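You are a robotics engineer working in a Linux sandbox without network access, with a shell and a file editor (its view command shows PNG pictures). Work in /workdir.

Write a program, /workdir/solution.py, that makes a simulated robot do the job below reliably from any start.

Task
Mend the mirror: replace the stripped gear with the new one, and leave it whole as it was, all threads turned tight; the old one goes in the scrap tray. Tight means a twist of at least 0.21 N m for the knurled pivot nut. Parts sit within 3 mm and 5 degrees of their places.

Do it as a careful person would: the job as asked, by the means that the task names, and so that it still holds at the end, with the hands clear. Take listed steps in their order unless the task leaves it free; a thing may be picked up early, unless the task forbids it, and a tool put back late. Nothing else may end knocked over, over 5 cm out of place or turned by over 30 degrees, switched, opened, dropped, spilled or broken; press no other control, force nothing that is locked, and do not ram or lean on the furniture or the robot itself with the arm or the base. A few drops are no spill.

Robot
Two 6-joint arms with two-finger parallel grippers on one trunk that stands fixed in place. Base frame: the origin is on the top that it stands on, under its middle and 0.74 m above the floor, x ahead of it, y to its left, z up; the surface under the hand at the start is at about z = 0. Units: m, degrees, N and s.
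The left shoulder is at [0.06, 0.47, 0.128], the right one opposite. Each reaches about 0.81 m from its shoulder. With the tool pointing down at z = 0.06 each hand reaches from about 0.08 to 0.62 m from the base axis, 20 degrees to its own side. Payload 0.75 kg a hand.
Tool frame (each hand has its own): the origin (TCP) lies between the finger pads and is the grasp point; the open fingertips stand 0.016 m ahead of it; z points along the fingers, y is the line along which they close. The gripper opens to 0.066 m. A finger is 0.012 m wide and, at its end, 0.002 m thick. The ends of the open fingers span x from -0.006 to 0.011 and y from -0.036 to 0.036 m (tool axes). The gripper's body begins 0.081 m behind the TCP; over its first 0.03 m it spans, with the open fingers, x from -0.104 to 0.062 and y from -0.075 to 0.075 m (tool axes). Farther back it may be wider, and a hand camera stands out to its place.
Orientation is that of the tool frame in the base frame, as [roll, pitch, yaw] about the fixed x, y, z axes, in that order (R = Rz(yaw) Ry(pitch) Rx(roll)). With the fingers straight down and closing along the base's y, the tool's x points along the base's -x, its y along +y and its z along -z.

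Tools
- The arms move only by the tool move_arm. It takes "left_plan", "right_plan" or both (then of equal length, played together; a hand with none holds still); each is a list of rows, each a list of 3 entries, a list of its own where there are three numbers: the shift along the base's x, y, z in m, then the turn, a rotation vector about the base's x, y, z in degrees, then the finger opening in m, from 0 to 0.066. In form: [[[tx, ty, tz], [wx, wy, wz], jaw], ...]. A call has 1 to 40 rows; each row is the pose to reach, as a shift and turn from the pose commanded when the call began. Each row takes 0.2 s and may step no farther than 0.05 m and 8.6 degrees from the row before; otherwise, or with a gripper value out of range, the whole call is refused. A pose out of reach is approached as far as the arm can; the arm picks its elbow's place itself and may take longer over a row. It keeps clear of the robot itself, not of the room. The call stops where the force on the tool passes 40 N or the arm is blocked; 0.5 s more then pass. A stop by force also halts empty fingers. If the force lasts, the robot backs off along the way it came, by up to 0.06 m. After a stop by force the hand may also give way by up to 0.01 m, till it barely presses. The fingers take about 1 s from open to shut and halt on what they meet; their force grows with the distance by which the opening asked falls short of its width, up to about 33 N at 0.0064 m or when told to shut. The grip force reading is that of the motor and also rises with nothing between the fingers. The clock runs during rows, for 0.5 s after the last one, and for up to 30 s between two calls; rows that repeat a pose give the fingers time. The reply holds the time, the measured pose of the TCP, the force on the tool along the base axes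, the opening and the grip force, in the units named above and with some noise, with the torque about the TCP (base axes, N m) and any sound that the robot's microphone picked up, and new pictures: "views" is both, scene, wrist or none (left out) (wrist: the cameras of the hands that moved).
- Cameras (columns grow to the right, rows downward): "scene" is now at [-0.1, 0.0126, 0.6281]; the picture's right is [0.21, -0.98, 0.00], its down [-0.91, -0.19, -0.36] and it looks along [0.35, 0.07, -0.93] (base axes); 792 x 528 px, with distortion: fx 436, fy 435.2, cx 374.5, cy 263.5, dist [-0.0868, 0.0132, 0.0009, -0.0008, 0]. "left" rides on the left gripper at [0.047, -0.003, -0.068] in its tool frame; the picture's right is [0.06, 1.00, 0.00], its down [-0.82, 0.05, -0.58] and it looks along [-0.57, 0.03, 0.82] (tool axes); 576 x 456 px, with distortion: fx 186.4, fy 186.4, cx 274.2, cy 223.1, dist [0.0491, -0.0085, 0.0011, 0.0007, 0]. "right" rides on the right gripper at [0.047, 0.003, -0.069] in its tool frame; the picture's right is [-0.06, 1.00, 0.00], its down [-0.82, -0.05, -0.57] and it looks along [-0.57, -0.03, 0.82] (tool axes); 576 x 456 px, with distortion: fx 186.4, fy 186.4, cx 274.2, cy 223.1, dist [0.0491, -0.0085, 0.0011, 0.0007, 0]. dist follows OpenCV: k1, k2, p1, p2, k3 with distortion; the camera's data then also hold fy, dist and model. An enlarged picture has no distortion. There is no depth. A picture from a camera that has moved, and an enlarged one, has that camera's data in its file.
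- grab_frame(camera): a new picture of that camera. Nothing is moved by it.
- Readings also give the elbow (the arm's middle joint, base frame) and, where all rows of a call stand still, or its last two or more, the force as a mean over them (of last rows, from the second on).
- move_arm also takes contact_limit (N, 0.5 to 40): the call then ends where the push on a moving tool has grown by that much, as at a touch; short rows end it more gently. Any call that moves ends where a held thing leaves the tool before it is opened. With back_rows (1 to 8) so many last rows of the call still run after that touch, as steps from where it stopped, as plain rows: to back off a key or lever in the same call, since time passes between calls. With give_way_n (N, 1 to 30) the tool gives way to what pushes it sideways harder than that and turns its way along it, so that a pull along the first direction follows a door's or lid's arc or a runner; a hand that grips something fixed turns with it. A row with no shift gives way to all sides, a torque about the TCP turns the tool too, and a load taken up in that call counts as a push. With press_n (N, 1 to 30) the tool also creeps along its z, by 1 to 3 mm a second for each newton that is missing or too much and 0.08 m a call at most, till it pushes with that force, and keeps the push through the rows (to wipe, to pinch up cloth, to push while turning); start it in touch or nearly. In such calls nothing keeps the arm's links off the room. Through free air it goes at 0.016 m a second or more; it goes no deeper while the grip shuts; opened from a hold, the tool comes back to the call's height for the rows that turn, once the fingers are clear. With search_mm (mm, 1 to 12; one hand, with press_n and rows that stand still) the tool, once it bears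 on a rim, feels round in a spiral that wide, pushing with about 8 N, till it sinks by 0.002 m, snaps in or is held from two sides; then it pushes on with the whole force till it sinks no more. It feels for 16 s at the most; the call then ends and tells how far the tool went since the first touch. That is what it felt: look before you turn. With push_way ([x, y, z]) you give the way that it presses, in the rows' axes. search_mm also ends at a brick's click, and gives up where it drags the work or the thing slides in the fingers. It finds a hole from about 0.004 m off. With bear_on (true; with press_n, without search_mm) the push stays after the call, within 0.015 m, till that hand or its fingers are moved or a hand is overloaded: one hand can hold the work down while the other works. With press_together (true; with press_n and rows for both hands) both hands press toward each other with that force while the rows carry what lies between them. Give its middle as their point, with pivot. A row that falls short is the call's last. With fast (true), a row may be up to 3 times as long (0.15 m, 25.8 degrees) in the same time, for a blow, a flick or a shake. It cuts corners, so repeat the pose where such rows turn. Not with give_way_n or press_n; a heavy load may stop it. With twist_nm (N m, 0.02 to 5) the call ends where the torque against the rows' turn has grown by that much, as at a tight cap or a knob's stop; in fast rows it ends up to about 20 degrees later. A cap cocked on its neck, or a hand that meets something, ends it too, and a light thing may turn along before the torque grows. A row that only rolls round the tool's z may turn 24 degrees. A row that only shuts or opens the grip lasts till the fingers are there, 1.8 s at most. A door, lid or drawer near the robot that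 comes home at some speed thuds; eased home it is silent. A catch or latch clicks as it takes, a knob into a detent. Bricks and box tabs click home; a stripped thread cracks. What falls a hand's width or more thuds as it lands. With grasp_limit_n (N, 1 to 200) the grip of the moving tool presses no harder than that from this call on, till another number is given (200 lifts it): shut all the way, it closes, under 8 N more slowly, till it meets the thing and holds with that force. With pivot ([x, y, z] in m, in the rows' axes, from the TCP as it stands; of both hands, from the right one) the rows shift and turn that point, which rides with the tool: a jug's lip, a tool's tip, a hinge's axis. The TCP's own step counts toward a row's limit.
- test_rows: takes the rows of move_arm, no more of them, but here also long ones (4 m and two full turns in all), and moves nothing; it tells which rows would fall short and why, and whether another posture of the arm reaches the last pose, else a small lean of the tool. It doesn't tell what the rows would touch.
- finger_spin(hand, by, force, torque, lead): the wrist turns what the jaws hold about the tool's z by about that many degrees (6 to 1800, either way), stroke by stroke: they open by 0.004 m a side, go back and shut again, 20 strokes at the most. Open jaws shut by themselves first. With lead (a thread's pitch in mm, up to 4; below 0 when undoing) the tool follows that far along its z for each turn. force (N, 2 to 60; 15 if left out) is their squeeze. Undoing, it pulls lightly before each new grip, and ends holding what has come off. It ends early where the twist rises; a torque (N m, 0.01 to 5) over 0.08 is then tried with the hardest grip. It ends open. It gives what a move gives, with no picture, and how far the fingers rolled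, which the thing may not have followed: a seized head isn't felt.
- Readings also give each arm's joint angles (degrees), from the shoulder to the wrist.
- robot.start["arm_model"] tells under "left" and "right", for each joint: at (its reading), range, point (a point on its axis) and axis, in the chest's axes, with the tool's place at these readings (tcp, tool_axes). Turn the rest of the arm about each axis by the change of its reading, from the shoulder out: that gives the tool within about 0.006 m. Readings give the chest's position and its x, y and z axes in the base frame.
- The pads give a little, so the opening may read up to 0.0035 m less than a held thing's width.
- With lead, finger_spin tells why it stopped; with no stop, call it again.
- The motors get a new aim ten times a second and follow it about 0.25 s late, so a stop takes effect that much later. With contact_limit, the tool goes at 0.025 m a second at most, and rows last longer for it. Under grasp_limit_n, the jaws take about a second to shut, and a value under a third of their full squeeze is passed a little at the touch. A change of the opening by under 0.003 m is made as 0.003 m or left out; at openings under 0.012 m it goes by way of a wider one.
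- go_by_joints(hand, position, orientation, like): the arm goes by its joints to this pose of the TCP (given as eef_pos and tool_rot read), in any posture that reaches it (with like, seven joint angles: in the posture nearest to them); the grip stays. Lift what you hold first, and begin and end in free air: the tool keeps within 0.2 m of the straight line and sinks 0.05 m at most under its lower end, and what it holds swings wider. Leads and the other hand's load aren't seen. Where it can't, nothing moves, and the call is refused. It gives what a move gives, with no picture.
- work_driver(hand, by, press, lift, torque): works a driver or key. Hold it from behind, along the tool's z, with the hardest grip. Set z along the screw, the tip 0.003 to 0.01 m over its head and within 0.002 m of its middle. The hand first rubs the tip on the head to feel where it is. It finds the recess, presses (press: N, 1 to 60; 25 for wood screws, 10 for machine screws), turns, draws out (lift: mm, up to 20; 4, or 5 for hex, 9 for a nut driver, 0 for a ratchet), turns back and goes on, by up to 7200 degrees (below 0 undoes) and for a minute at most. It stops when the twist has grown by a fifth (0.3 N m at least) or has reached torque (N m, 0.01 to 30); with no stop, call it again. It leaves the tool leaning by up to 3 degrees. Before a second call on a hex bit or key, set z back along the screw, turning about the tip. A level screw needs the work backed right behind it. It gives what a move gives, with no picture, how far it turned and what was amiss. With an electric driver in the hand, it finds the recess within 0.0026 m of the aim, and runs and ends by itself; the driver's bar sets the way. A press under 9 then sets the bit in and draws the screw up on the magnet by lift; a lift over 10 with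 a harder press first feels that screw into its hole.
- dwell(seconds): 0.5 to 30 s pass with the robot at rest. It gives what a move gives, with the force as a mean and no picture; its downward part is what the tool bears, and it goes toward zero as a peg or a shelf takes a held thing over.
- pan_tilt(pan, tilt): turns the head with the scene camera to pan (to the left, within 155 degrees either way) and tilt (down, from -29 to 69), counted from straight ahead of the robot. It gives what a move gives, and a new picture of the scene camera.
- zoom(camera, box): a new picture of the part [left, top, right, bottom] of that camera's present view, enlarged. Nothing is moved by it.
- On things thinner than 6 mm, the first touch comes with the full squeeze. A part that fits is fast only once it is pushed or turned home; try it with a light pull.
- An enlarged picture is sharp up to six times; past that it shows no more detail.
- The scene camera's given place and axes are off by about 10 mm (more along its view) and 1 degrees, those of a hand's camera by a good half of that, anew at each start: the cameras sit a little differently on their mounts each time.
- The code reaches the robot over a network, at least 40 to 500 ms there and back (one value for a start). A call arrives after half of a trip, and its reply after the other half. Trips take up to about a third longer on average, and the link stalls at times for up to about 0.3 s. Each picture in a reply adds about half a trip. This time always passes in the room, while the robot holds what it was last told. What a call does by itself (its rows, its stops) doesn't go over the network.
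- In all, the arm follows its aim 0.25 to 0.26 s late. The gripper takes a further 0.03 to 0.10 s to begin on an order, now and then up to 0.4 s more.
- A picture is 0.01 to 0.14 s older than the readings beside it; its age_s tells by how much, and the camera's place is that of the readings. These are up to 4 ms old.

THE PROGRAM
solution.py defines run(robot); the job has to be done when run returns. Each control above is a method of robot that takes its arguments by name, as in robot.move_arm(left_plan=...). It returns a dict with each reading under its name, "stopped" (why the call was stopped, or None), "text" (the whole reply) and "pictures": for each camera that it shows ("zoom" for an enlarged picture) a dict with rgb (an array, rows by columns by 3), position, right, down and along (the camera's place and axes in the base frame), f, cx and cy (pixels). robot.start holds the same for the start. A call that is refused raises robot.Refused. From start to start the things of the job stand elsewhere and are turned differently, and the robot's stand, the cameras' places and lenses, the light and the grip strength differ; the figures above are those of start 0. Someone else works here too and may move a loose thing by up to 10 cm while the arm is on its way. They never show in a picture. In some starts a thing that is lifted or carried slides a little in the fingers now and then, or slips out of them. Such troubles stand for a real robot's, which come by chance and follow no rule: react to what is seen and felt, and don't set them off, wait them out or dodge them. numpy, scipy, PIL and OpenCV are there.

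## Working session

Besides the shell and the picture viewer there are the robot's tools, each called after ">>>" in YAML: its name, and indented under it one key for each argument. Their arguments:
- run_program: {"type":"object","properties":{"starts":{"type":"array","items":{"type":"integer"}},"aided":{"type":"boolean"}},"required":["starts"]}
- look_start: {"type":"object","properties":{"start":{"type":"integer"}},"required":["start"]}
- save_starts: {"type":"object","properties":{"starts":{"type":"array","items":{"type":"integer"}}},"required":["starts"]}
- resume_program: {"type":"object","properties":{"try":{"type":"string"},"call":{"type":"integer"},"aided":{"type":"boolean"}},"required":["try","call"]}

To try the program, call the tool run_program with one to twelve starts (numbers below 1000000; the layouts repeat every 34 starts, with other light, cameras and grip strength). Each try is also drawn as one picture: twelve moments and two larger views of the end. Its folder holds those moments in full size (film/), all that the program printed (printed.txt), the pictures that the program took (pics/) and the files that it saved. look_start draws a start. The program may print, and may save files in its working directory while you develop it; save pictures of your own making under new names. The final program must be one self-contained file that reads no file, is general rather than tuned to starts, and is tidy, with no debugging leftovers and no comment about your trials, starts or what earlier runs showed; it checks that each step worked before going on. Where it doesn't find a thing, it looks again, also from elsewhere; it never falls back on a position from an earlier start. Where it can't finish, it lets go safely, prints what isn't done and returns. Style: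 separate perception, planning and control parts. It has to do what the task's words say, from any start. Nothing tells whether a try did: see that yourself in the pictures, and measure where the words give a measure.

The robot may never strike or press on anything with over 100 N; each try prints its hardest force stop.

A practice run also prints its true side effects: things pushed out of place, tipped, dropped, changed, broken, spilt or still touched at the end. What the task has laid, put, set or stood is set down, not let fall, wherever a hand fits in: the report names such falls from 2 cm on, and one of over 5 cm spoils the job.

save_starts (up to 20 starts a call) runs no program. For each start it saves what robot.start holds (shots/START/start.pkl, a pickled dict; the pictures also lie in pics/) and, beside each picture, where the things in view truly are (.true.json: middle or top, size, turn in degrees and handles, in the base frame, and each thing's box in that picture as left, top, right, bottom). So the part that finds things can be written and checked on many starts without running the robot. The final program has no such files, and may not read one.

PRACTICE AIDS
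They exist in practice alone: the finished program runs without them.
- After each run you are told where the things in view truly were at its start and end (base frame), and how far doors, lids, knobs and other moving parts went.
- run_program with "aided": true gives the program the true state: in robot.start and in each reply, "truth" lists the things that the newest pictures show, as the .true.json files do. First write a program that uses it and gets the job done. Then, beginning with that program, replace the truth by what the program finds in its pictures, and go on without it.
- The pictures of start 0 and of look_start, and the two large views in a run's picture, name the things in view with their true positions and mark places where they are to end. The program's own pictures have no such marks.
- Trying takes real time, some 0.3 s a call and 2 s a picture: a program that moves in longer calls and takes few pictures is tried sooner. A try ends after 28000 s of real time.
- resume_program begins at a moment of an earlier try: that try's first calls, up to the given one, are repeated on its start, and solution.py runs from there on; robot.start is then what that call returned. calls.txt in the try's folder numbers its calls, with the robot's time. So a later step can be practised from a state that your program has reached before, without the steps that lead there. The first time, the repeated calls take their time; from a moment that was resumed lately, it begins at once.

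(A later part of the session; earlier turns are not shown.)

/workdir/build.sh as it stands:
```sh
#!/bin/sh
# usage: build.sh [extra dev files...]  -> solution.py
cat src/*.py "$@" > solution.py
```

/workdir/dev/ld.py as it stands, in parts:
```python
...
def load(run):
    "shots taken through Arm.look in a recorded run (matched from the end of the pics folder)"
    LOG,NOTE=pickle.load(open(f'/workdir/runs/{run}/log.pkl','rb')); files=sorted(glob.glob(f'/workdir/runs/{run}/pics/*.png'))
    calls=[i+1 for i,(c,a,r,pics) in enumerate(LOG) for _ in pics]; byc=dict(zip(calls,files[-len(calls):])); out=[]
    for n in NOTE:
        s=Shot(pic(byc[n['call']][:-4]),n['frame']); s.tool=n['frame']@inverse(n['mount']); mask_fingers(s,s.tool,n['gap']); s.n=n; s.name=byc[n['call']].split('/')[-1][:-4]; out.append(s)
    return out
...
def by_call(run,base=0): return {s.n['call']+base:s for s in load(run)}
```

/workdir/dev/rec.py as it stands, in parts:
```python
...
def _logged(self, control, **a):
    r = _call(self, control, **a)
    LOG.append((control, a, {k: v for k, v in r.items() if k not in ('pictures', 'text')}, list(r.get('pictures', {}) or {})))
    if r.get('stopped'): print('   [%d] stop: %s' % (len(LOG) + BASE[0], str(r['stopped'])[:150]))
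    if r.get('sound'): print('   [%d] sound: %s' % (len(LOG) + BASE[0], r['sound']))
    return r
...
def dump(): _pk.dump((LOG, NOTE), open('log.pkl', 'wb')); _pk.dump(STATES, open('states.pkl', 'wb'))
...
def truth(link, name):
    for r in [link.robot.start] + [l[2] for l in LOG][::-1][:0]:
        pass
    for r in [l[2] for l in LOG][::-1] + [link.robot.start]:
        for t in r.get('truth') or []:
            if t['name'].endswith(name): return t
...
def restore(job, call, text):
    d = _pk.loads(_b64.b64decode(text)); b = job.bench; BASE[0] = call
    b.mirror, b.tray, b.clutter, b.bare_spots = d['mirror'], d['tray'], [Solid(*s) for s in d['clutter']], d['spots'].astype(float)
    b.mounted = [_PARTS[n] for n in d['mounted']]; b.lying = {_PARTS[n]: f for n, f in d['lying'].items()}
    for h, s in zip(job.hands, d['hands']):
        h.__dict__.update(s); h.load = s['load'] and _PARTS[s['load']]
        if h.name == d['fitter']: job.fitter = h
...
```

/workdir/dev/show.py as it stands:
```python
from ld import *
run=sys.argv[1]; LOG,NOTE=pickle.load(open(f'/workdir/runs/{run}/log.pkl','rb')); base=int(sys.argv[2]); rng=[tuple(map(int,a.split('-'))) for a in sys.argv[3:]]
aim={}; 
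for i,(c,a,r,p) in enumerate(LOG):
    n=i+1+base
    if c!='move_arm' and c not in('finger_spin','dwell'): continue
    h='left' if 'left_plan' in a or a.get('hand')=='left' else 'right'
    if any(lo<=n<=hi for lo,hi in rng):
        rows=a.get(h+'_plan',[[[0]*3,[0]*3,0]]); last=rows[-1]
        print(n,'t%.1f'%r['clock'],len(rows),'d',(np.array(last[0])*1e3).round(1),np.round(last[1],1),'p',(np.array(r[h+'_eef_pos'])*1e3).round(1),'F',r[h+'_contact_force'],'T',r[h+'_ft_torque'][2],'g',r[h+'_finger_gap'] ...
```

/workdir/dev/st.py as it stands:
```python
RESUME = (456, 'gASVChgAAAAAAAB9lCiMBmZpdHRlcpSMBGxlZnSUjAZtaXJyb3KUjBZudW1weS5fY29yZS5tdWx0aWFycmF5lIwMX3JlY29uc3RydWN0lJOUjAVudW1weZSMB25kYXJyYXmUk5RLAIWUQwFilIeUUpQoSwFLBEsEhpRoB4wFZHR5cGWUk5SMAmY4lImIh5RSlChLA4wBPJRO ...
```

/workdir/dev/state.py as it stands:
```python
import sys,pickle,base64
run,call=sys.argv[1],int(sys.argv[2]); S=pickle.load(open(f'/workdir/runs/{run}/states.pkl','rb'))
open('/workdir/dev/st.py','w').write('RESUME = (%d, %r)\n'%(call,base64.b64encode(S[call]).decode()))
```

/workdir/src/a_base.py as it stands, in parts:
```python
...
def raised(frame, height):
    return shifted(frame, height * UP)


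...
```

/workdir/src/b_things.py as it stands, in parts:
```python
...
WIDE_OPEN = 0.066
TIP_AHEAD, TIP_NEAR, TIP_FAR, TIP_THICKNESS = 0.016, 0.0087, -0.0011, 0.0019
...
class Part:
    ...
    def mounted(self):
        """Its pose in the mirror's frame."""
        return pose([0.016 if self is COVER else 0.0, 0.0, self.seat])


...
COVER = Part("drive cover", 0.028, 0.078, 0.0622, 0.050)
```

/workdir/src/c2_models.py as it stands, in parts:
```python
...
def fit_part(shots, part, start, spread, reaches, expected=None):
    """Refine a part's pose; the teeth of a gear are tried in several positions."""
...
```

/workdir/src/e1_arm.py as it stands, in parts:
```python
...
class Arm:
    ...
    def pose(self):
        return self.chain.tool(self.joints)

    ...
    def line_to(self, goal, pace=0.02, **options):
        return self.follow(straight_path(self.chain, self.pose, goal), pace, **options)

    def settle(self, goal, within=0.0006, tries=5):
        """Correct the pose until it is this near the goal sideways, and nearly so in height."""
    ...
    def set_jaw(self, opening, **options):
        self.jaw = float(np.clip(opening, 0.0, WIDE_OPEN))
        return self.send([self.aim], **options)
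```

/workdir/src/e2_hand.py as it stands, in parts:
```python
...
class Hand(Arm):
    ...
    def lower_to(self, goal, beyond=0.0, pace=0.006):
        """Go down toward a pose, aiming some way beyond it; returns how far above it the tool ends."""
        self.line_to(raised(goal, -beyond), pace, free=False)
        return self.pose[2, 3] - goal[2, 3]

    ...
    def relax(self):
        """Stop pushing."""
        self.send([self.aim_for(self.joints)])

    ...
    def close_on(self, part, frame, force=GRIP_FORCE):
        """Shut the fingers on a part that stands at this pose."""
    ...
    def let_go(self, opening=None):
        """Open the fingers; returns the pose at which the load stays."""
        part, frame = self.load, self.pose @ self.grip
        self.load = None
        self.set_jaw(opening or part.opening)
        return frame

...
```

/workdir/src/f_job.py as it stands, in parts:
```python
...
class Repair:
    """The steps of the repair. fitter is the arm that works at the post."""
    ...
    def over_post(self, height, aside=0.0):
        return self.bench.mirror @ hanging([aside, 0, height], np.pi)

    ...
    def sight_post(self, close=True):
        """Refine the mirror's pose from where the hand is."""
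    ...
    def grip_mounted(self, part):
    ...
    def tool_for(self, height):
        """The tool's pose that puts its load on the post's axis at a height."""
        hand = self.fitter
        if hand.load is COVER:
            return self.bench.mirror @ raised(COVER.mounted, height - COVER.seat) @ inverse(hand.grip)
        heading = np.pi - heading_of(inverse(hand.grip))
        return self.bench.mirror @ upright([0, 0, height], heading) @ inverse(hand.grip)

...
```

View /tmp/m.png

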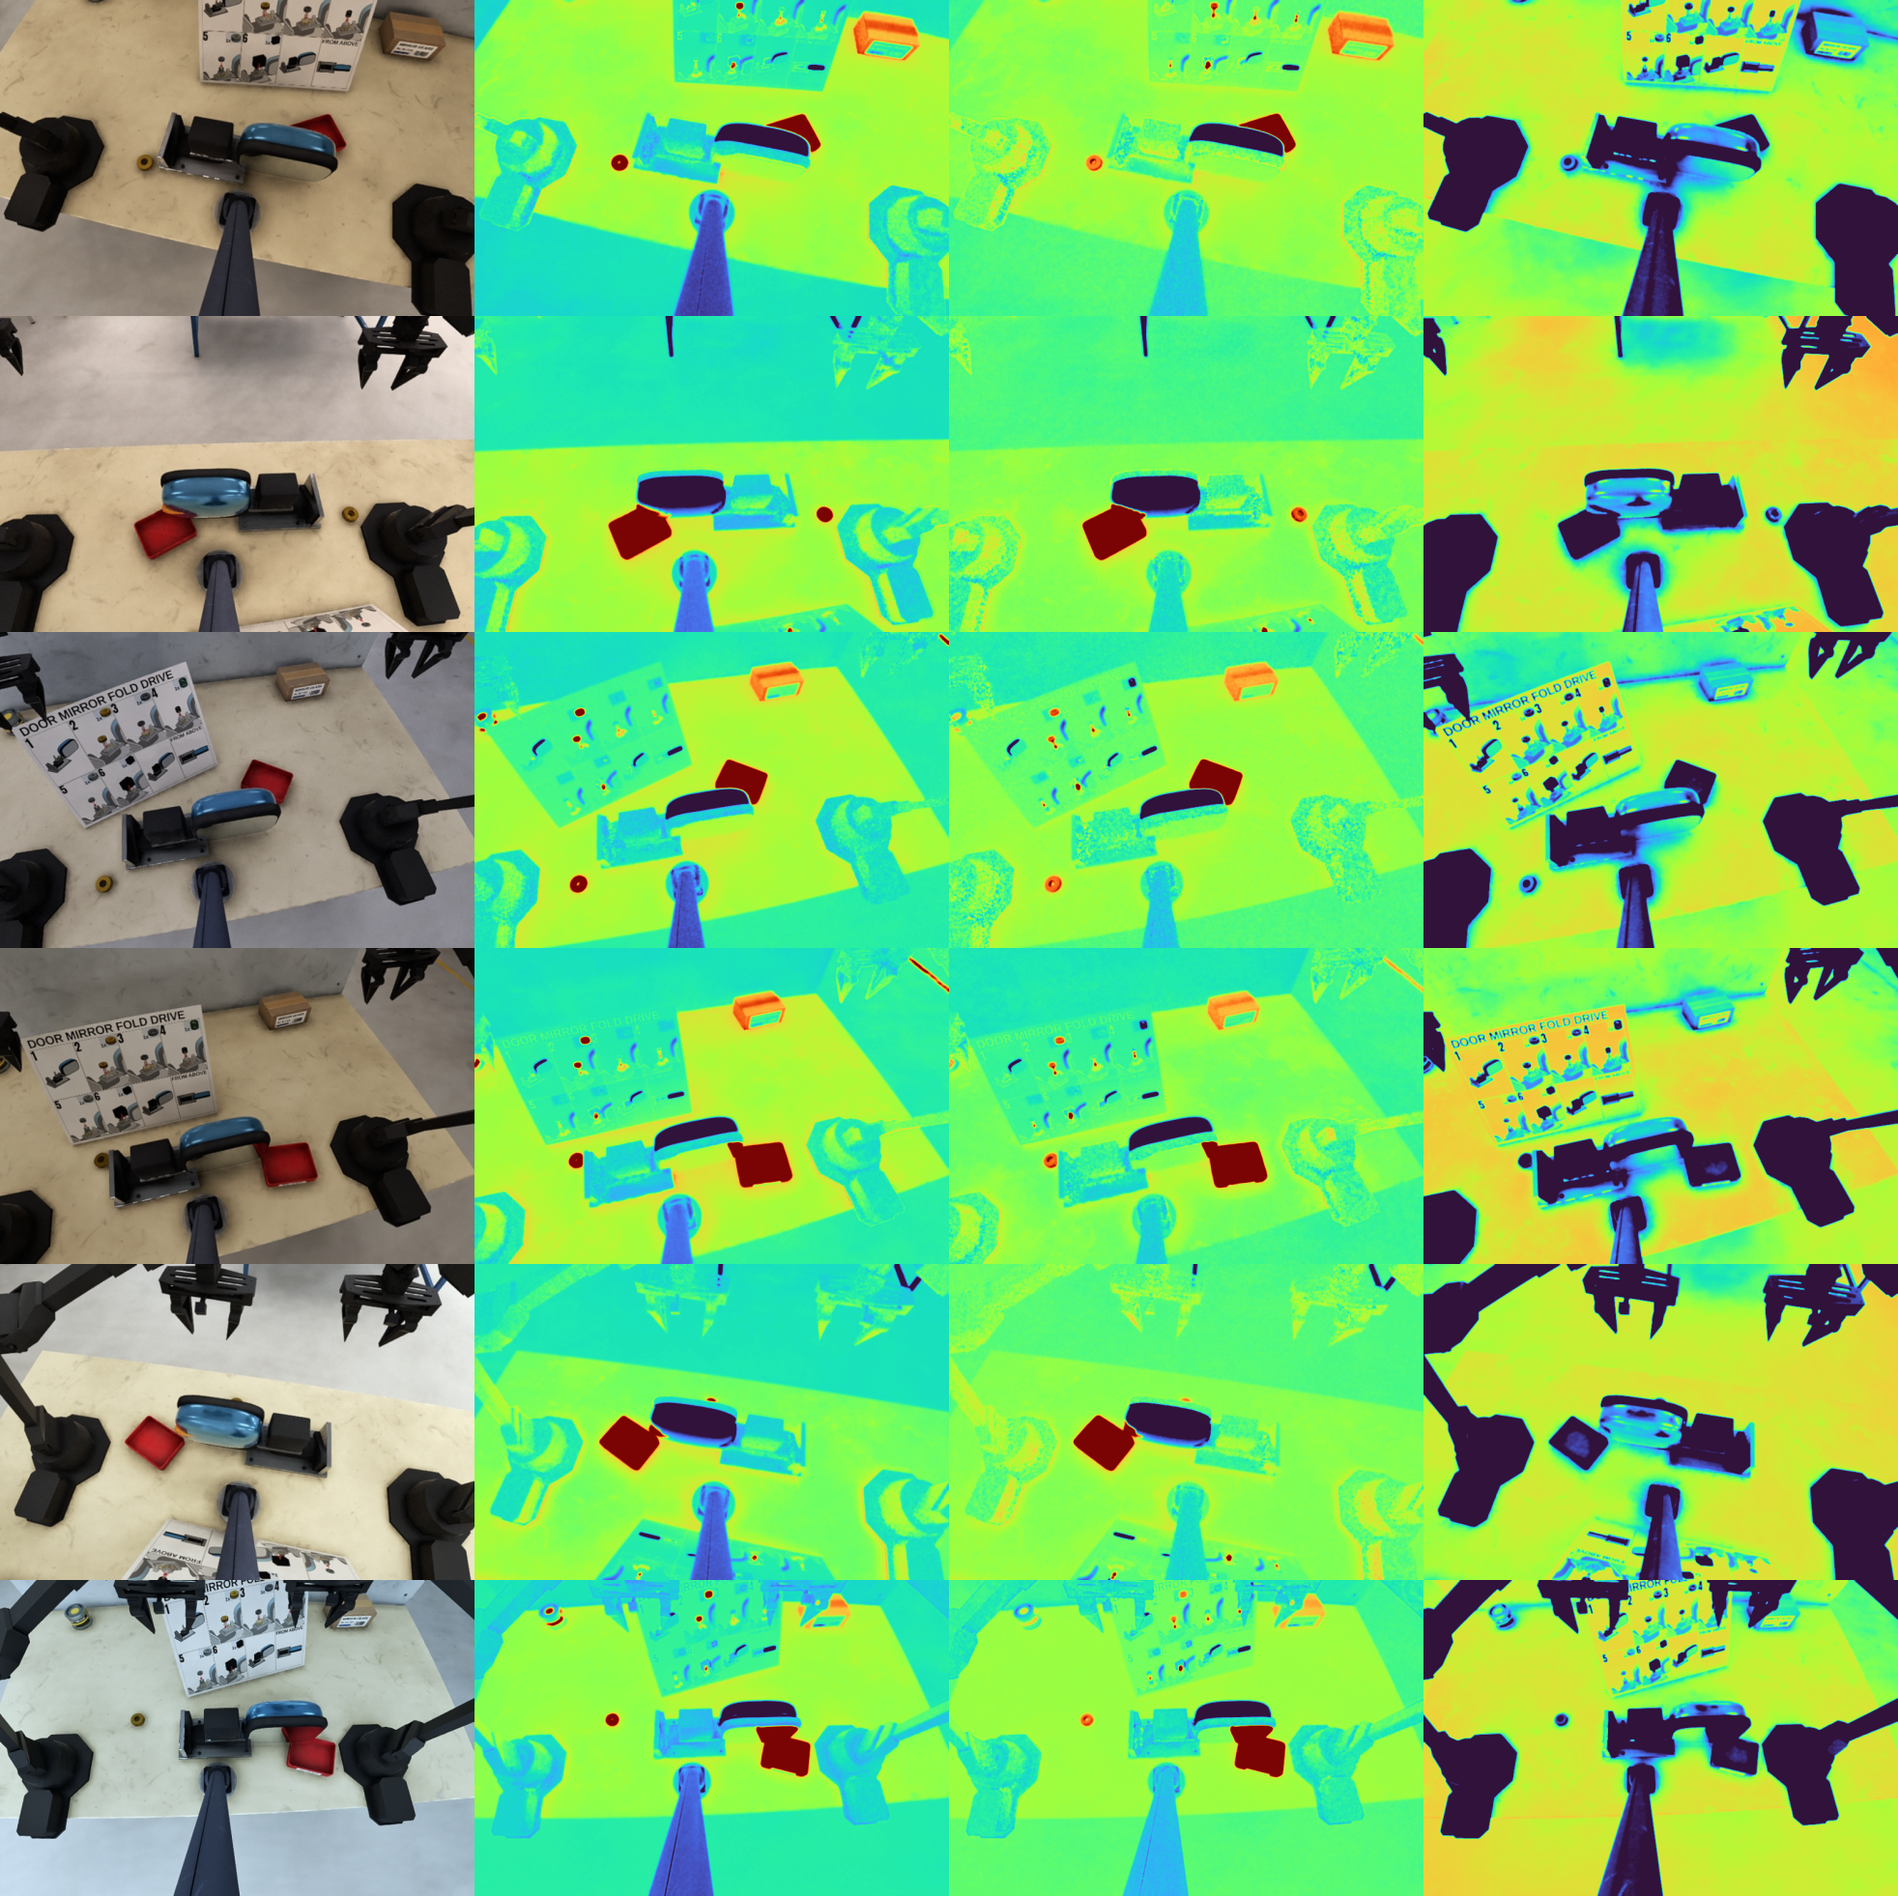

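```bash
cd /workdir/dev && cat >> ld.py <<'E'
QUIET=[False]
def note(*a):
    if not QUIET[0]: print('  ',*[('%.2f/%d'%(x.support,x.seen) if isinstance(x,Fit) else '' if isinstance(x,np.ndarray) else '%.4f'%x if isinstance(x,float) else x) for x in a],end='')
E
sed -i '/^def note/d' t_scene.py && python3 t_scene.py $(seq 0 19)
```

```text
0   spot mirror [0.11, 0.56]   spot tray 0.0026 0.95/37    spot board 0.8421 1.6s
    M [-3.96  0.23 -2.71] deg [ 7.4  0.2 -2.7] mm T [ 9. -0.] 0 G [(np.float64(13.5), [3.0, 11.0]), (np.float64(5.2), [637.0, -205.0]), (np.float64(1.2), [533.0, -609.0])]
1   spot mirror [0.8, 0.2]   spot tray 0.0080 0.61/80    spot board 0.8684 1.7s
    M [-0.2  -0.19 -0.92] deg [16.9  3.3  0.4] mm T [21.  0.] -1 B [77.  0.  0.] -7 G [(np.float64(13.9), [18.0, 2.0])]
2   spot mirror [0.24, 0.78]   spot tray 0.0028 0.77/57    spot board 0.8421 1.5s
    M [0.66 0.46 0.31] deg [-9.2 13.  -9.4] mm T [-20.  23.] -1 B [95. -8.  0.] -1 G [(np.float64(12.3), [-11.0, 11.0]), (np.float64(9.8), [570.0, 327.0]), (np.float64(9.2), [572.0, -62.0])]
3   spot mirror [0.82, 0.11]   spot tray 0.0043 0.79/52    spot board 0.8684 1.7s
    M [-0.56  0.39  0.04] deg [  1.5  -8.1 -11.9] mm T [ -6. -11.] 0 G [(np.float64(13.4), [516.0, -766.0]), (np.float64(12.8), [-4.0, -13.0]), (np.float64(5.0), [528.0, -221.0])]
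4   spot mirror [0.16, 0.82]   spot tray 0.0119 0.44/128    spot board 0.8026 1.7s
    M [-0.27  1.24  0.28] deg [ -9.2   9.6 -19.1] mm G [(np.float64(12.0), [-13.0, 4.0])]
5   spot mirror [0.16, 0.81]   spot tray 0.0103 0.63/95    spot board 0.7500 1.4s
    M [0.66 0.34 0.97] deg [12.8  8.6 -1.5] mm T [12. 10.] 1 G [(np.float64(13.1), [14.0, 8.0]), (np.float64(3.4), [39.0, 487.0])]
6   spot mirror [0.86, 0.25]   spot tray 0.0060 0.62/64    spot board 0.8150 1.4s
    M [-0.75 -0.36 -0.34] deg [ -3.3 -17.3  -5.6] mm T [ -8. -21.] 0 G [(np.float64(12.1), [-6.0, -18.0]), (np.float64(4.0), [63.0, 496.0]), (np.float64(0.2), [-367.0, 667.0])]
7   spot mirror [0.82, 0.18]   spot tray 0.0122 0.43/128    spot board 0.7500 1.4s
    M [-0.66  0.66  0.35] deg [  1.3   6.1 -21.2] mm G [(np.float64(11.2), [-4.0, -2.0]), (np.float64(7.9), [737.0, 12.0]), (np.float64(3.6), [625.0, 37.0])]
8   spot mirror [0.79, 0.24]   spot tray 0.0056 0.76/58    spot board 0.8553 1.4s
    M [-0.51  0.11  0.16] deg [  3.3  -0.9 -14.7] mm T [-23.  -1.] -89 B [101.  -1.   0.] -1 G [(np.float64(11.1), [-0.0, -7.0]), (np.float64(9.0), [587.0, 20.0]), (np.float64(3.9), [463.0, 22.0])]
9   spot mirror [0.53, 0.28]   spot tray 0.0112 0.49/99    spot board 0.8553 1.5s
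    M [-2.83  0.08 -2.93] deg [  7.   -0.  -20.3] mm B [ 94. -10.   0.] 2 G [(np.float64(11.1), [-3.0, 0.0]), (np.float64(8.4), [442.0, -29.0]), (np.float64(3.6), [332.0, -4.0])]
10   spot mirror [0.8, 0.18]   spot tray 0.0054 0.80/50    spot board 0.7500 1.7s
    M [ 0.4   0.26 -0.87] deg [  2.4   7.6 -10.2] mm T [-11. -14.] 89 G [(np.float64(11.7), [-2.0, 11.0]), (np.float64(2.9), [59.0, 467.0])]
11   spot mirror [0.86, 0.2]   spot tray 0.0134 0.85/128    spot board 0.7500 1.4s
    M [ 0.25  0.37 -0.41] deg [ 0.8 -4.2  4.5] mm T [7. 3.] -1 G [(np.float64(7.9), [13.0, -7.0]), (np.float64(5.1), [-106.0, 268.0])]
12   spot mirror [0.3, 0.61]   spot tray 0.0134 0.62/128    spot board 0.8553 1.6s
    M [-2.86  2.09 -0.94] deg [-7.1 12.3 -7. ] mm T [-5.  7.] 0 B [ 88. -15.   0.] -2 G [(np.float64(13.4), [-8.0, 15.0]), (np.float64(2.6), [93.0, 5.0]), (np.float64(0.4), [680.0, -514.0])]
13   spot mirror [0.23, 0.87]   spot tray 0.0080 0.66/80    spot board 0.8684 1.5s
    M [-0.41  0.54 -1.13] deg [-10.2  -3.4  12.2] mm T [-12. -12.] -1 B [103.  14.   0.] -4 G [(np.float64(13.2), [-4.0, 4.0]), (np.float64(4.8), [558.0, -128.0]), (np.float64(0.7), [500.0, -634.0])]
14   spot mirror [0.85, 0.2]   spot tray 0.0124 0.56/108    spot board 0.7548 1.5s
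    M [-0.3   0.43  0.03] deg [-6.6 -7.  -3.8] mm T [ -8. -10.] -1 G [(np.float64(4.4), [-120.0, 128.0]), (np.float64(1.8), [7.0, -6.0])]
15   spot mirror [0.68, 0.2]   spot tray 0.0117 0.65/95    spot board 0.8684 1.4s
    M [-0.46  5.3   0.77] deg [ 21.6   8.1 -33.7] mm T [23.  7.] 1 B [62. -5.  0.] 2 G [(np.float64(13.7), [15.0, 20.0]), (np.float64(4.4), [451.0, -267.0])]
16   spot mirror [0.93, 0.16]   spot tray 0.0133 0.47/128    spot board 0.7500 1.6s
    M [ 0.73  0.39 -0.44] deg [ 4.5  7.9 -7.7] mm G [(np.float64(12.3), [-4.0, 14.0]), (np.float64(3.7), [-26.0, 538.0])]
17   spot mirror [0.84, 0.18]   spot tray 0.0142 0.88/128    spot board 0.7500 1.5s
    M [ 0.6   0.12 -0.43] deg [ 7.5 -4.8 16.4] mm T [15.  6.] -1 G [(np.float64(13.6), [16.0, -16.0]), (np.float64(4.7), [-103.0, 493.0]), (np.float64(0.1), [-558.0, 678.0])]
18   spot mirror [0.75, 0.18]   spot tray 0.0117 0.68/100    spot board 0.8553 1.3s
    M [-0.62 -0.08 -0.08] deg [ 5.8 -1.1  3.7] mm T [14. -6.] 1 B [78.  3.  0.] 3 G [(np.float64(13.0), [8.0, 3.0]), (np.float64(8.9), [481.0, -131.0]), (np.float64(3.9), [358.0, -113.0])]
19   spot mirror [0.29, 0.69]   spot tray 0.0140 0.84/128    spot board 0.7500 1.4s
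    M [3.2  2.15 0.61] deg [13.4 -6.3 -8.3] mm T [19. -0.] -1 G [(np.float64(5.4), [21.0, -23.0]), (np.float64(5.3), [-75.0, 354.0]), (np.float64(2.6), [-524.0, 78.0])]
```

View /tmp/m.png

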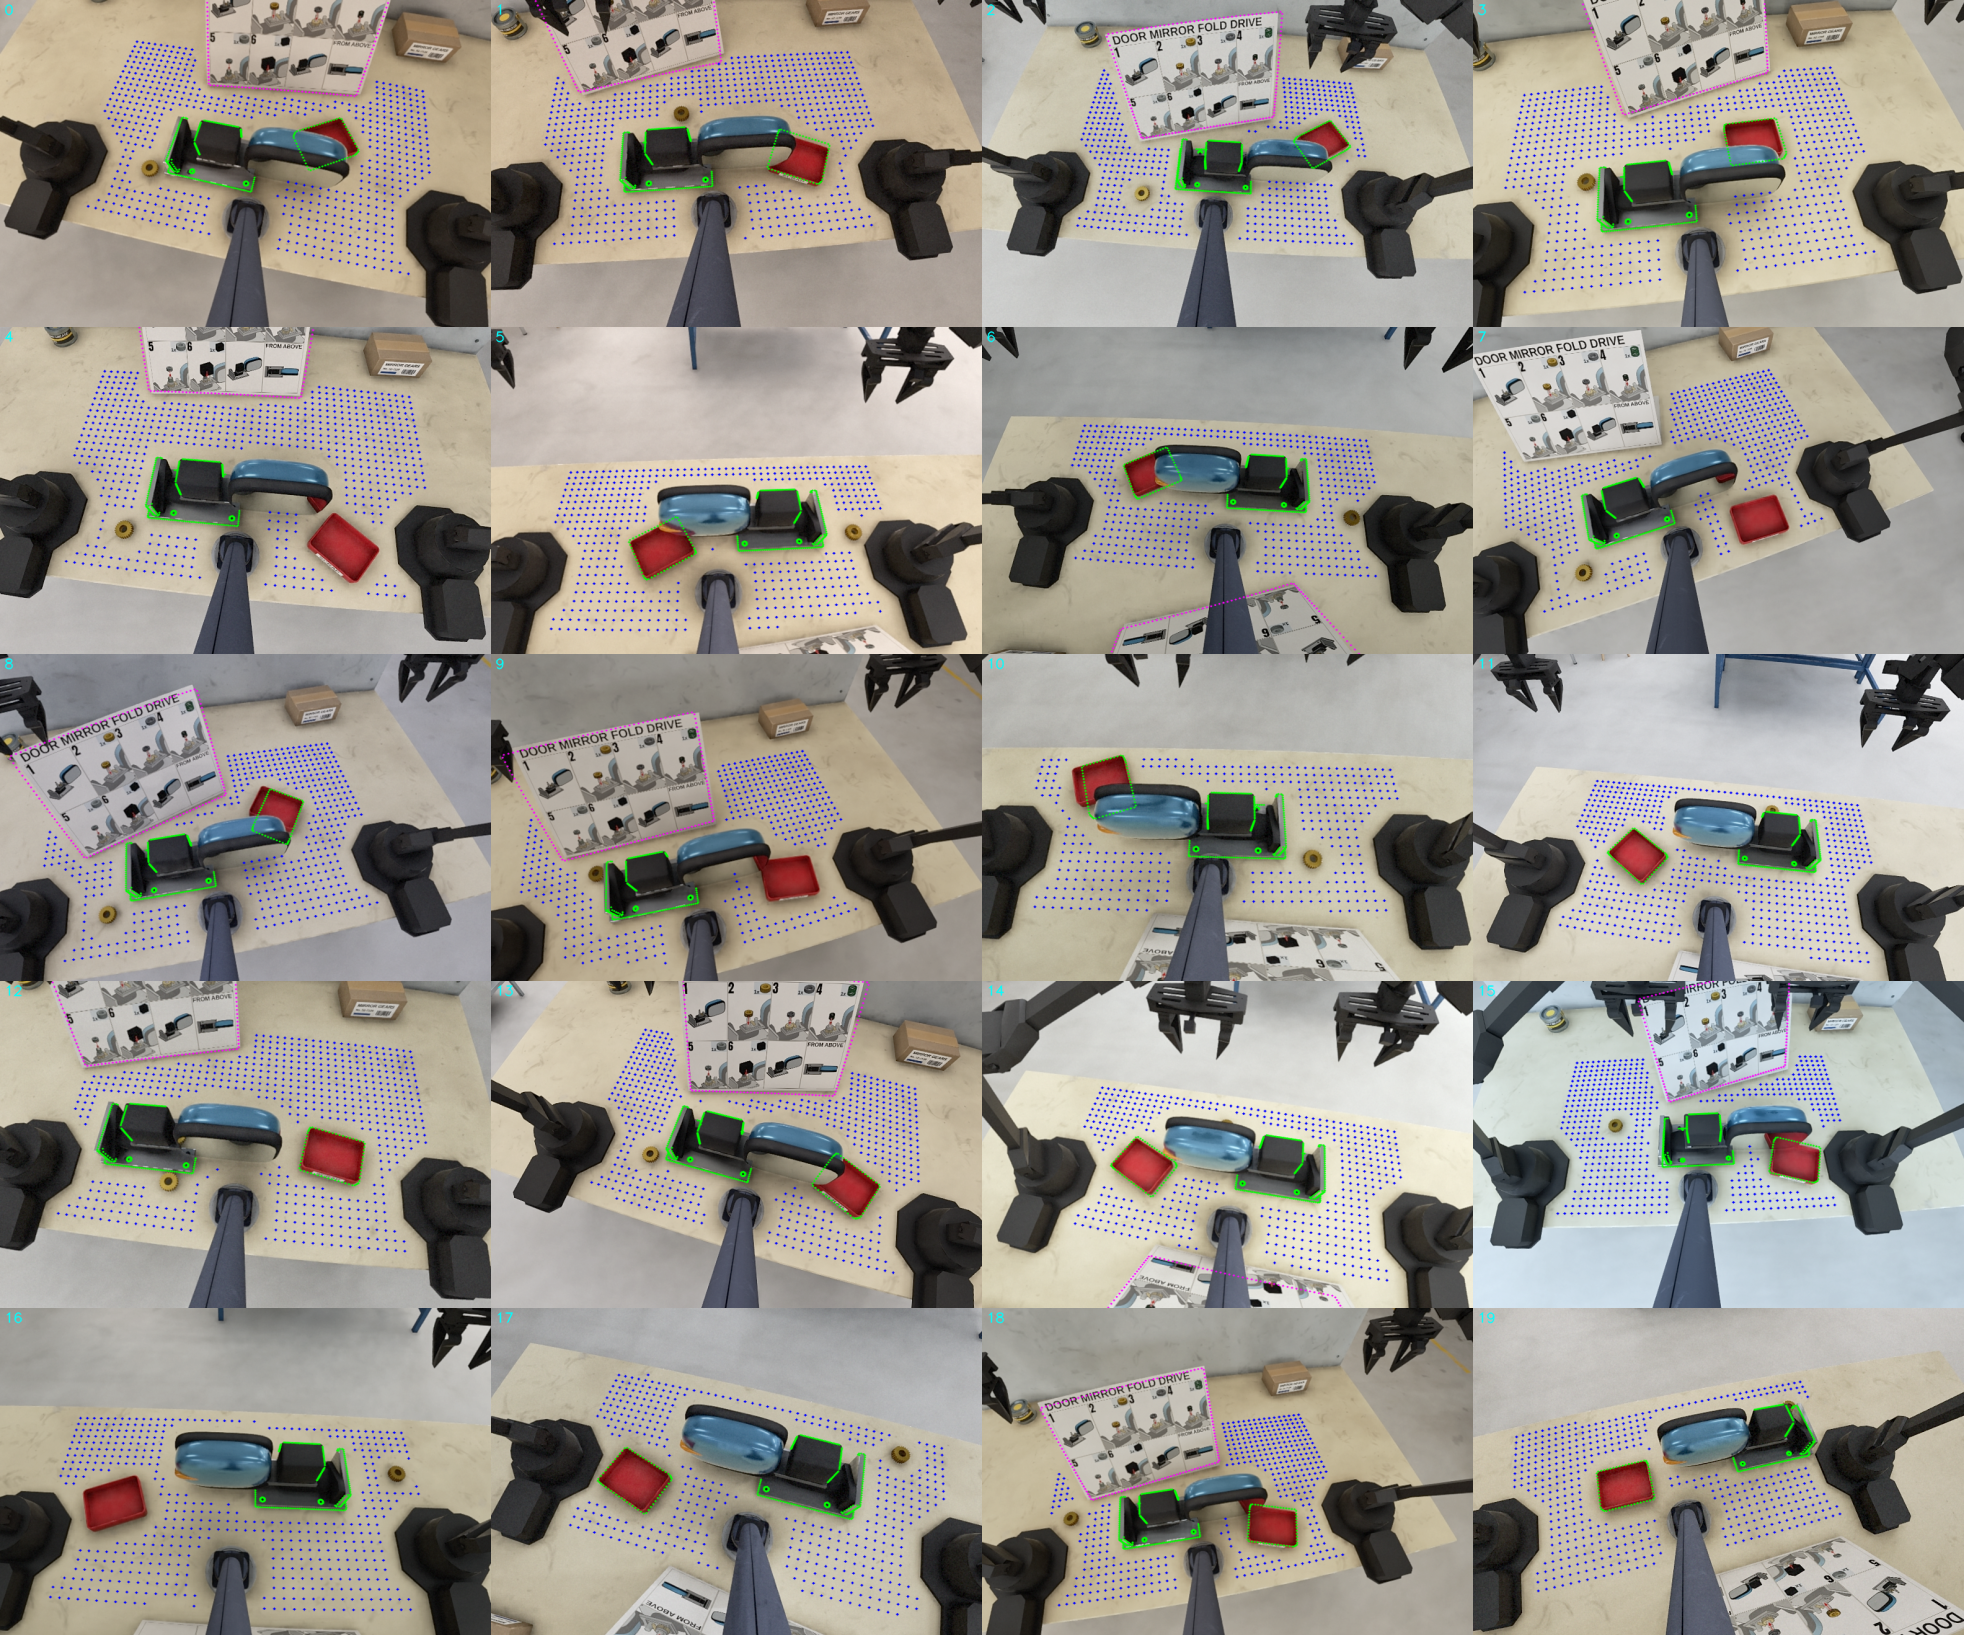

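```bash
cd /workdir && cat dev/x4.py; cat runs/018_start0/printed.txt | cut -c1-200 | head -60; python3 - <<'E'
import pickle,glob
for f in sorted(glob.glob('/workdir/runs/*/log.pkl')):
    try:
        L=pickle.load(open(f,'rb'))[0]
        print(f,[(i,l[2]['heard']) for i,l in enumerate(L) if 'heard' in l[2]][:6])
    except Exception as e: print(f,e)
E
```

```text
def run(robot):
    link = Link(robot); b = Bench(); out = []
    for name in ('left',):
        a = Hand(link, name, b); K = a.chain
        T = hanging([.3, .47, .3], np.pi)
        r = link.call('go_by_joints', hand=name, position=T[:3, 3].tolist(), orientation=Rotation.from_matrix(T[:3, :3]).as_euler('xyz', degrees=True).tolist()); print(r['text'][:600]); a.aim = T
        def to(q, pace=.035, tag=''):
            q0 = K.joints(a.aim); rows = paced(K, np.linspace(q0, q, 12), pace)[1:]
            a.send([K.tool(x) for x in rows]); out.append((tag, q, K.joints(a.read_pose), a.reading('contact_force'), a.reading('ft_torque')))
        d = np.array([1, 1, 1, 1, 1, 1]) * 1.6 * DEG
        for az, rad, z, roll in ((0, .25, .3, 0), (0, .22, .06, 0), (0, .35, .06, 90), (10, .35, .15, -90), (20, .48, .2, 0), (20, .55, .08, 0), (0, .38, .28, 150), (-10, .45, .14, 0)):
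            p = K.shoulder * [1, 1, 0] + about_z(az * DEG) @ [rad, 0, z]; q = K.joints(hanging(p, np.pi)); q[5] = roll * DEG
            for s in (1, -1):
                to(q - s * d); to(q, .01, 'sag')
        q = K.joints(hanging([.43, .4, .15], np.pi)); to(q); T = K.tool(q)
        for ax in range(3):
            for k in list(range(1, 11)) + list(range(9, -11, -1)) + list(range(-9, 1)):
                G = shifted(T, np.eye(3)[ax] * k * .0006); a.send([G]); out.append(('step%d' % ax, K.joints(G), K.joints(a.read_pose), a.reading('contact_force'), a.reading('ft_torque')))
    _pk.dump(out, open('out.pkl', 'wb'))
[282] anchor [-0.  -0.1 -0. ] deg [ 0.2 -0.2  0.1] mm
[284] load pivot nut 0.66/156 [ 0.1 -0.1 -0. ] deg [0.4 0.  0.1] mm
[286] sight post  0.76/536 [ 0.   0.2 -0. ] deg [-1.2 -0.4 -0.4] mm
[289] over [-0.1 -0.2  0.2] deg [ 0.3 -0.1  0.3] mm
[290] down 0.1310 0.0012 [-0.1  0.2  0.1] deg [0.  0.  1.2] mm 3.3000
[291] down 0.1280 0.0011 [-0.  -0.1 -0.2] deg [0.4 0.5 1.1] mm 2.6000
[292] down 0.1250 0.0029 [-0.1  0.  -0.1] deg [0.7 0.5 2.9] mm 13.7000
[293] down 0.1220 0.0059 [-0.4  0.  -0. ] deg [0.8 0.5 5.9] mm 16.8000
    truth [0.135, 0.1, 0.134] -102.0 0 {'foot_top_z': [0.127, 0.141]}
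== nut on lead call 294 t 421.7
[-100.  120.]
[295] stroke [0.1426 0.1025 0.148 ] 0.0600 12.4000
    truth [0.135, 0.1, 0.134] 148.0 0 {'foot_top_z': [0.127, 0.141]}
[303] stroke [ 0.0016 -0.0006  0.0001] 0.0300 0.2000 119.1791
    truth [0.135, 0.1, 0.133] -66.0 0 {'foot_top_z': [0.126, 0.14]}
[308] stroke [ 0.0016 -0.0003  0.0007] 0.0100 0.8000 119.3820
    truth [0.135, 0.1, 0.132] 75.0 0 {'foot_top_z': [0.125, 0.139]}
[314] stroke [ 0.0014 -0.0002 -0.0006] 0.0200 -0.6000 119.5674
    truth [0.135, 0.1, 0.131] -144.0 0 {'foot_top_z': [0.124, 0.138]}
[320] stroke [ 0.0012 -0.0004 -0.0018] 0.0000 -2.4000 119.4020
    truth [0.135, 0.1, 0.13] -3.0 0 {'foot_top_z': [0.123, 0.137]}
[325] stroke [ 0.0029 -0.001  -0.0006] 0.0600 -0.5000 119.4258
    truth [0.135, 0.1, 0.129] 145.0 0 {'foot_top_z': [0.122, 0.136]}
[331] stroke [ 0.0017 -0.0004 -0.0005] 0.0100 0.6000 119.3388
    truth [0.135, 0.1, 0.128] -72.0 0 {'foot_top_z': [0.121, 0.135]}
[336] stroke [ 0.0013 -0.0006  0.0002] 0.0300 -1.7000 119.2123
    truth [0.135, 0.1, 0.127] 69.0 0 {'foot_top_z': [0.12, 0.134]}
[341] stroke [ 0.0021 -0.0008  0.0007] 0.0600 -3.0000 119.1422
    truth [0.135, 0.1, 0.125] -150.0 0 {'foot_top_z': [0.118, 0.132]}
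== nut nearly down call 343 t 496.8
/workdir/runs/004_start0/log.pkl 2
/workdir/runs/005_start0/log.pkl 2
/workdir/runs/006_start0/log.pkl 2
/workdir/runs/007_start0/log.pkl 2
/workdir/runs/008_start0/log.pkl 2
/workdir/runs/009_start0/log.pkl 2
/workdir/runs/010_start0/log.pkl 2
/workdir/runs/011_start0/log.pkl 2
/workdir/runs/012_start0/log.pkl 2
/workdir/runs/012_start4/log.pkl 2
/workdir/runs/013_start0/log.pkl []
/workdir/runs/013_start5/log.pkl []
/workdir/runs/014_start0/log.pkl []
/workdir/runs/015_start0/log.pkl [(15, 'pop')]
/workdir/runs/016_start0/log.pkl [(15, 'pop')]
/workdir/runs/018_start0/log.pkl []
/workdir/runs/019_start0/log.pkl []
/workdir/runs/020_start0/log.pkl []
```

```bash
cd /workdir/dev && python3 show.py 016_start0 0 10-20; head -30 ../runs/020_start0/printed.txt | cut -c1-220; tail -5 ../runs/020_start0/calls.txt; python3 -c "
import pickle; print(pickle.load(open('../runs/020_start0/states.pkl','rb')).keys())"; cat st.py | cut -c1-50; ls ../runs/020_start0
```

```text
10 t12.1 8 d [  2.  -19.4 -46.7] [-0.  -0.1 -0.2] p [140.7  94.1 160.7] F [-1.1, 5.9, -1.7] T -0.02 g 0.0659 0.0 roll -11.4  
11 t14.1 6 d [ -0.8  -1.6 -34.5] [ 0.2 -0.1 -0.2] p [140.9  91.4 126.1] F [0.6, -0.2, 1.1] T -0.03 g 0.0659 0.1 roll -11.3  
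12 t15.3 3 d [-1.   0.4  0. ] [ 0.2 -0.1  0.1] p [138.7  92.1 125.1] F [0.3, 3.3, -0.9] T -0.01 g 0.0659 0.0 roll -10.7  
13 t16.5 3 d [ 0.6 -0.1  0.6] [-0.   0.2  0.2] p [139.   92.1 126. ] F [-1.0, 3.1, 0.2] T 0.02 g 0.0659 0.1 roll -10.7  
14 t17.9 1 d [0. 0. 0.] [0. 0. 0.] p [139.8  92.1 125.9] F [-0.7, 3.8, -0.1] T 0.03 g 0.055 22.6 roll -10.9 {'grasp_limit_n': 25} 
16 t21.2 13 d [ 0.6  0.  82.2] [ 0. -0. -0.] p [140.1  89.8 204.1] F [1.6, -8.2, 1.0] T -0.03 g 0.055 23.4 roll -10.8  
18 t25.3 16 d [-159.1   93.1 -123.3] [ -0.7  -0.1 -15.7] p [-18.4 186.9  87.4] F [-1.2, -2.4, 0.7] T 0.04 g 0.055 22.1 roll 0.1  
19 t26.5 3 d [  0.1  -1.1 -10.5] [ 0.3 -0.   0.2] p [-17.3 185.9  77.3] F [-0.3, -2.8, 0.4] T 0.04 g 0.055 22.4 roll 0.3  
20 t27.6 3 d [ -0.6   1.8 -15.3] [ 0.7 -0.2 -0.1] p [-17.1 185.   65.6] F [0.5, -1.4, 3.5] T 0.01 g 0.055 23.1 roll 0.4  
[462] sight post  0.81/567 [ 0.  -0.2 -0. ] deg [0.4 1.1 0.3] mm
[-0.0805  0.1145 -0.1998  0.7232 -2.1014  0.0655]
[464] find drive cover 1.00/124 [0.2 0.2 0.5] deg [ 0.9 -1.3 -2.6] mm
[466] near drive cover 1.00/124 [-0.  0.  0.] deg [0.4 0.2 0.4] mm
[471] load drive cover 0.96/98 [-0.2  0.  -0. ] deg [-0.2 -0.4 -0.2] mm
[473] load drive cover 0.91/98 [-0.   0.1 -0. ] deg [0.1 0.1 0.1] mm
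== cover over call 474 t 615.8
(0, 0, 0) [-0.1  0.1  0.1] deg [0.1 0.4 0.1] mm 65.4/3N 62.4/6N 62.3/10N [-0.1  0.   0.1] deg [0.3 0.2 0.1] mm ([0.135, 0.085, 0.102], [0.063, 0.141], -90.0, 0)
(1.5, 0, 0) [-0.   0.   0.1] deg [ 0.4 -1.8  0.2] mm 66.8/3N 64.4/6N 62.4/9N [0.3 0.  0.1] deg [ 0.1 -1.   0.2] mm ([0.135, 0.084, 0.102], [0.062, 0.142], -90.0, 1)
(-1.5, 0, 0) [0.2 0.  0.1] deg [-0.4  1.6 -0.2] mm 66.9/4N 65.1/4N 62.2/6N [-0.6 -0.2  0. ] deg [-0.1  1.  -0. ] mm ([0.135, 0.085, 0.102], [0.063, 0.141], -90.0, 0)
(0, 1.5, 0) [-0.1  0.   0.1] deg [ 1.  -0.1  0.9] mm 65.9/4N 64.7/1N 62.2/6N [-0.3  0.  -0. ] deg [0.5 0.9 0. ] mm ([0.135, 0.085, 0.102], [0.063, 0.141], -90.0, 0)
(0, -1.5, 0) [-0.1  0.1  0.1] deg [-1.2  0.2  0.4] mm 65.4/4N 63.8/0N 62.0/9N [ 0.1 -0.2  0.2] deg [-0.3  0.  -0.2] mm ([0.135, 0.085, 0.102], [0.063, 0.141], -90.0, 0)
(0, 0, 2) [ 0.2 -0.1  2.1] deg [-0.3  0.3 -0.8] mm 66.3/4N 65.0/10N 62.5/7N [-0.2 -0.   1. ] deg [ 0.2 -0.7  0.3] mm ([0.135, 0.084, 0.102], [0.063, 0.142], -89.0, 1)
(0, 0, -2) [ 0.1  0.1 -1.9] deg [ 0.1  0.1 -0. ] mm 67.3/3N 65.8/4N 64.3/11N [-0.5 -0.1 -1.1] deg [ 0.5 -0.4  2.1] mm ([0.135, 0.084, 0.104], [0.064, 0.144], -91.0, 1)
(3, 0, 0) [ 0.1  0.  -0.1] deg [ 0.3 -2.5 -0.2] mm 66.9/3N 64.4/5N 63.2/8N [-0.3 -0.1  0.4] deg [ 0.1 -2.7  1. ] mm ([0.135, 0.082, 0.103], [0.062, 0.144], -90.0, 3)
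(-3, 0, 0) [-0.3 -0.1  0.1] deg [-0.1  2.4  1. ] mm 67.1/10N 64.4/6N 62.0/10N [-0.3 -0.1 -0.1] deg [ 0.1  2.5 -0.2] mm ([0.135, 0.087, 0.102], [0.062, 0.142], -90.0, 2)
(0, 3, 0) [ 0.1  0.  -0.1] deg [ 2.9  0.1 -0.1] mm 66.8/4N 62.4/3N 61.9/11N [ 0.1  0.2 -0.1] deg [ 1.   0.1 -0.3] mm ([0.136, 0.085, 0.102], [0.063, 0.141], -90.0, 0)
(0, -3, 0) [-0.1  0.1 -0. ] deg [-3.5 -0.1  0.6] mm 66.0/3N 64.4/5N 61.6/9N [-0.1 -0.2  0.1] deg [-0.4  0.6 -0.6] mm ([0.135, 0.085, 0.102], [0.063, 0.141], -90.0, 0)
(0, 0, 0) [-0.1  0.  -0. ] deg [-0.3 -0.2  0.7] mm 66.6/4N 63.5/3N 61.7/9N [0.1 0.  0.1] deg [-0.1 -0.1 -0.5] mm ([0.135, 0.084, 0.102], [0.063, 0.141], -90.0, 0)
[577] load drive cover 0.91/98 [-0.3  0.1 -0. ] deg [ 0.4  0.4 -0.4] mm
573 704.7 s move_arm
574 704.8 s grab_frame
575 705.6 s move_arm
576 707.0 s move_arm
577 707.0 s zoom
dict_keys([474])
RESUME = (456, 'gASVChgAAAAAAAB9lCiMBmZpdHRlcpSMBG
calls.txt
film
film.png
log.pkl
pics
printed.txt
solution.py
states.pkl
```

```bash
cd /workdir && sed -i "s/r.get('sound')/r.get('heard')/; s/r\['sound'\]/r['heard']/" dev/rec.py && python3 dev/state.py 020_start0 474 && cat > dev/x5.py <<'E'
def tr(job):
    h = job.fitter; h.link.call('grab_frame', camera=h.name); t = truth(h.link, 'cover'); return t.get('centre'), t.get('foot_top_z'), t.get('yaw'), t.get('tilt')
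def run(robot):
    job = Repair(robot)
    try:
        restore(job, *RESUME); h = job.fitter; h.anchored = True; b = job.bench
        def seen():
            h.line_to(job.over_post(.21, .016)); sh = job.sight_post(False); f = b.mirror @ COVER.mounted
            note('cover', fit_part(sh, COVER, f, [.03] * 3 + [.003] * 3, (8, 5, 3, 2, 2)), f, tr(job))
        h.settle(job.tool_for(.071), .0005, 3)
        for z in (.066, .063, .060): print(z, h.lower_to(job.tool_for(z)), h.push)
        h.relax(); h.let_go(); print(tr(job)); b.mounted.append(COVER); seen()
        h.set_jaw(.016); top = job.over_post(.140 + TIP_AHEAD, .016 + .004); h.line_to(raised(top, .006))
        for d in np.arange(0, .022, .002):
            r = h.lower_to(top, d); print('%.0f  %.1f mm  %.0f N' % (d * 1e3, r * 1e3, h.push), tr(job))
            if h.push > 31: break
        seen(); h.jaw = WIDE_OPEN; f = job.grip_mounted(COVER); h.close_on(COVER, f, 200); T = h.pose
        for d in np.arange(0.002, .02, .002):
            h.line_to(raised(T, d), .003, free=False); print('pull %.0f  %.1f mm  %.0f N' % (d * 1e3, 1e3 * (h.pose[2, 3] - T[2, 3]), h.push))
    finally:
        dump()
E
./build.sh dev/rec.py dev/st.py dev/x5.py
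```

```text
(no output)
```

>>> resume_program:
  try: "020_start0"
  call: 474
  aided: true

```text
start 0: the program ran to its end; ended at 655 s after 49 calls; force stops 0; side effects: dm cover is still touched; picture: runs/021_start0/film.png
truly, at the start (base frame, m): new gear middle [0.078, 0.246, 0.008], turned -74.0 degrees; drive cover middle [0.135, 0.085, 0.101], turned -90.0 degrees; scrap top [0.227, -0.158, 0.004], turned -59.0 degrees; paint tin middle [0.645, 0.62, 0.03], turned -84.0 degrees; parts box middle [0.635, -0.43, 0.035], turned -85.0 degrees
truly, at the end (base frame, m): drive cover middle [0.135, 0.084, 0.117], turned -90.0 degrees; stripped gear middle [0.273, 0.076, 0.008], turned -67.0 degrees; scrap top [0.227, -0.158, 0.004], turned -59.0 degrees; scrap tray middle [0.227, -0.158, 0.014], turned -59.0 degrees; leaflet middle [0.467, -0.024, 0.133], turned -82.0 degrees; parts box middle [0.635, -0.43, 0.035], turned -85.0 degrees
0.066 -0.0008850240650943308 2.7
0.063 -0.0009072648684125273 5.9
0.06 0.001991800905378316 5.9
([0.135, 0.085, 0.102], [0.063, 0.141], -90.0, 0)
[485] sight post  0.83/205 [-0.4  0.1  0. ] deg [-0.2 -0.5 -0.7] mm
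[486] cover 0.83/124 [ 0.3 -0.8  0. ] deg [1.  0.4 0. ] mm ([0.135, 0.085, 0.102], [0.063, 0.141], -90.0, 0)
0  1.5 mm  7 N ([0.135, 0.084, 0.102], [0.063, 0.141], -90.0, 0)
2  1.2 mm  14 N ([0.135, 0.084, 0.101], [0.062, 0.141], -90.0, 1)
4  1.2 mm  15 N ([0.135, 0.084, 0.101], [0.062, 0.141], -90.0, 1)
   [495] sound: snap
6  0.6 mm  17 N ([0.135, 0.085, 0.101], [0.062, 0.14], -90.0, 0)
8  0.5 mm  19 N ([0.135, 0.085, 0.101], [0.062, 0.14], -90.0, 0)
10  0.5 mm  23 N ([0.135, 0.085, 0.101], [0.062, 0.14], -90.0, 0)
12  0.5 mm  22 N ([0.135, 0.085, 0.101], [0.062, 0.14], -90.0, 0)
14  0.6 mm  30 N ([0.135, 0.085, 0.101], [0.062, 0.14], -90.0, 0)
16  0.6 mm  31 N ([0.135, 0.085, 0.101], [0.062, 0.14], -90.0, 0)
[508] sight post  0.86/178 [-0.2 -0.1  0. ] deg [ 0.1  0.2 -1.3] mm
[509] cover 0.91/97 [ 0.6 -0.   0. ] deg [ 0.   0.7 -0.2] mm ([0.135, 0.085, 0.101], [0.062, 0.14], -90.0, 0)
[511] sight post  0.82/231 [0.1 0.  0. ] deg [ 0.5 -0.2  0.3] mm
[511] mounted drive cover 0.89/192 [ 0.5  0.  -0.1] deg [-0.2  0.6 -0.2] mm
pull 2  0.0 mm  -11 N
   [516] sound: pop
pull 4  4.1 mm  -6 N
pull 6  5.1 mm  -6 N
pull 8  7.2 mm  -6 N
pull 10  8.5 mm  -6 N
pull 12  9.9 mm  -7 N
pull 14  12.6 mm  -6 N
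pull 16  13.4 mm  -4 N
pull 18  16.5 mm  -4 N
```

```bash
cd /workdir && ls runs/010_start0/pics | tail -12; ls runs/011_start0/pics | grep png | tail -8; ls runs/021_start0/film; cd dev; cat > t_col2.py <<'E'
from ld import *
S=by_call('016_start0'); print([(k,s.n['tag'],s.n['load']) for k,s in S.items() if s.n['tag'].startswith('pick')])
E
python3 t_col2.py
```

```text
097_left.json
097_left.png
098_zoom.json
098_zoom.png
099_left.json
099_left.png
099_scene.json
099_scene.png
100_left.json
100_left.png
101_left.json
101_left.png
140_zoom.png
142_left.png
143_zoom.png
145_left.png
146_zoom.png
205_scene.png
206_zoom.png
207_zoom.png
00_590s.png
01_590s.png
02_622s.png
03_622s.png
04_622s.png
05_622s.png
06_655s.png
07_655s.png
08_655s.png
09_655s.png
10_655s.png
11_655s.png
[(195, 'pick new gear', None), (197, 'pick new gear', None), (201, 'pick new gear', 'new gear'), (220, 'pick thrust ring', None), (222, 'pick thrust ring', None), (227, 'pick thrust ring', 'thrust ring'), (246, 'pick pivot spring', None), (248, 'pick pivot spring', None), (252, 'pick pivot spring', 'pivot spring'), (271, 'pick nut', None), (273, 'pick nut', None), (279, 'pick nut', 'pivot nut')]
```

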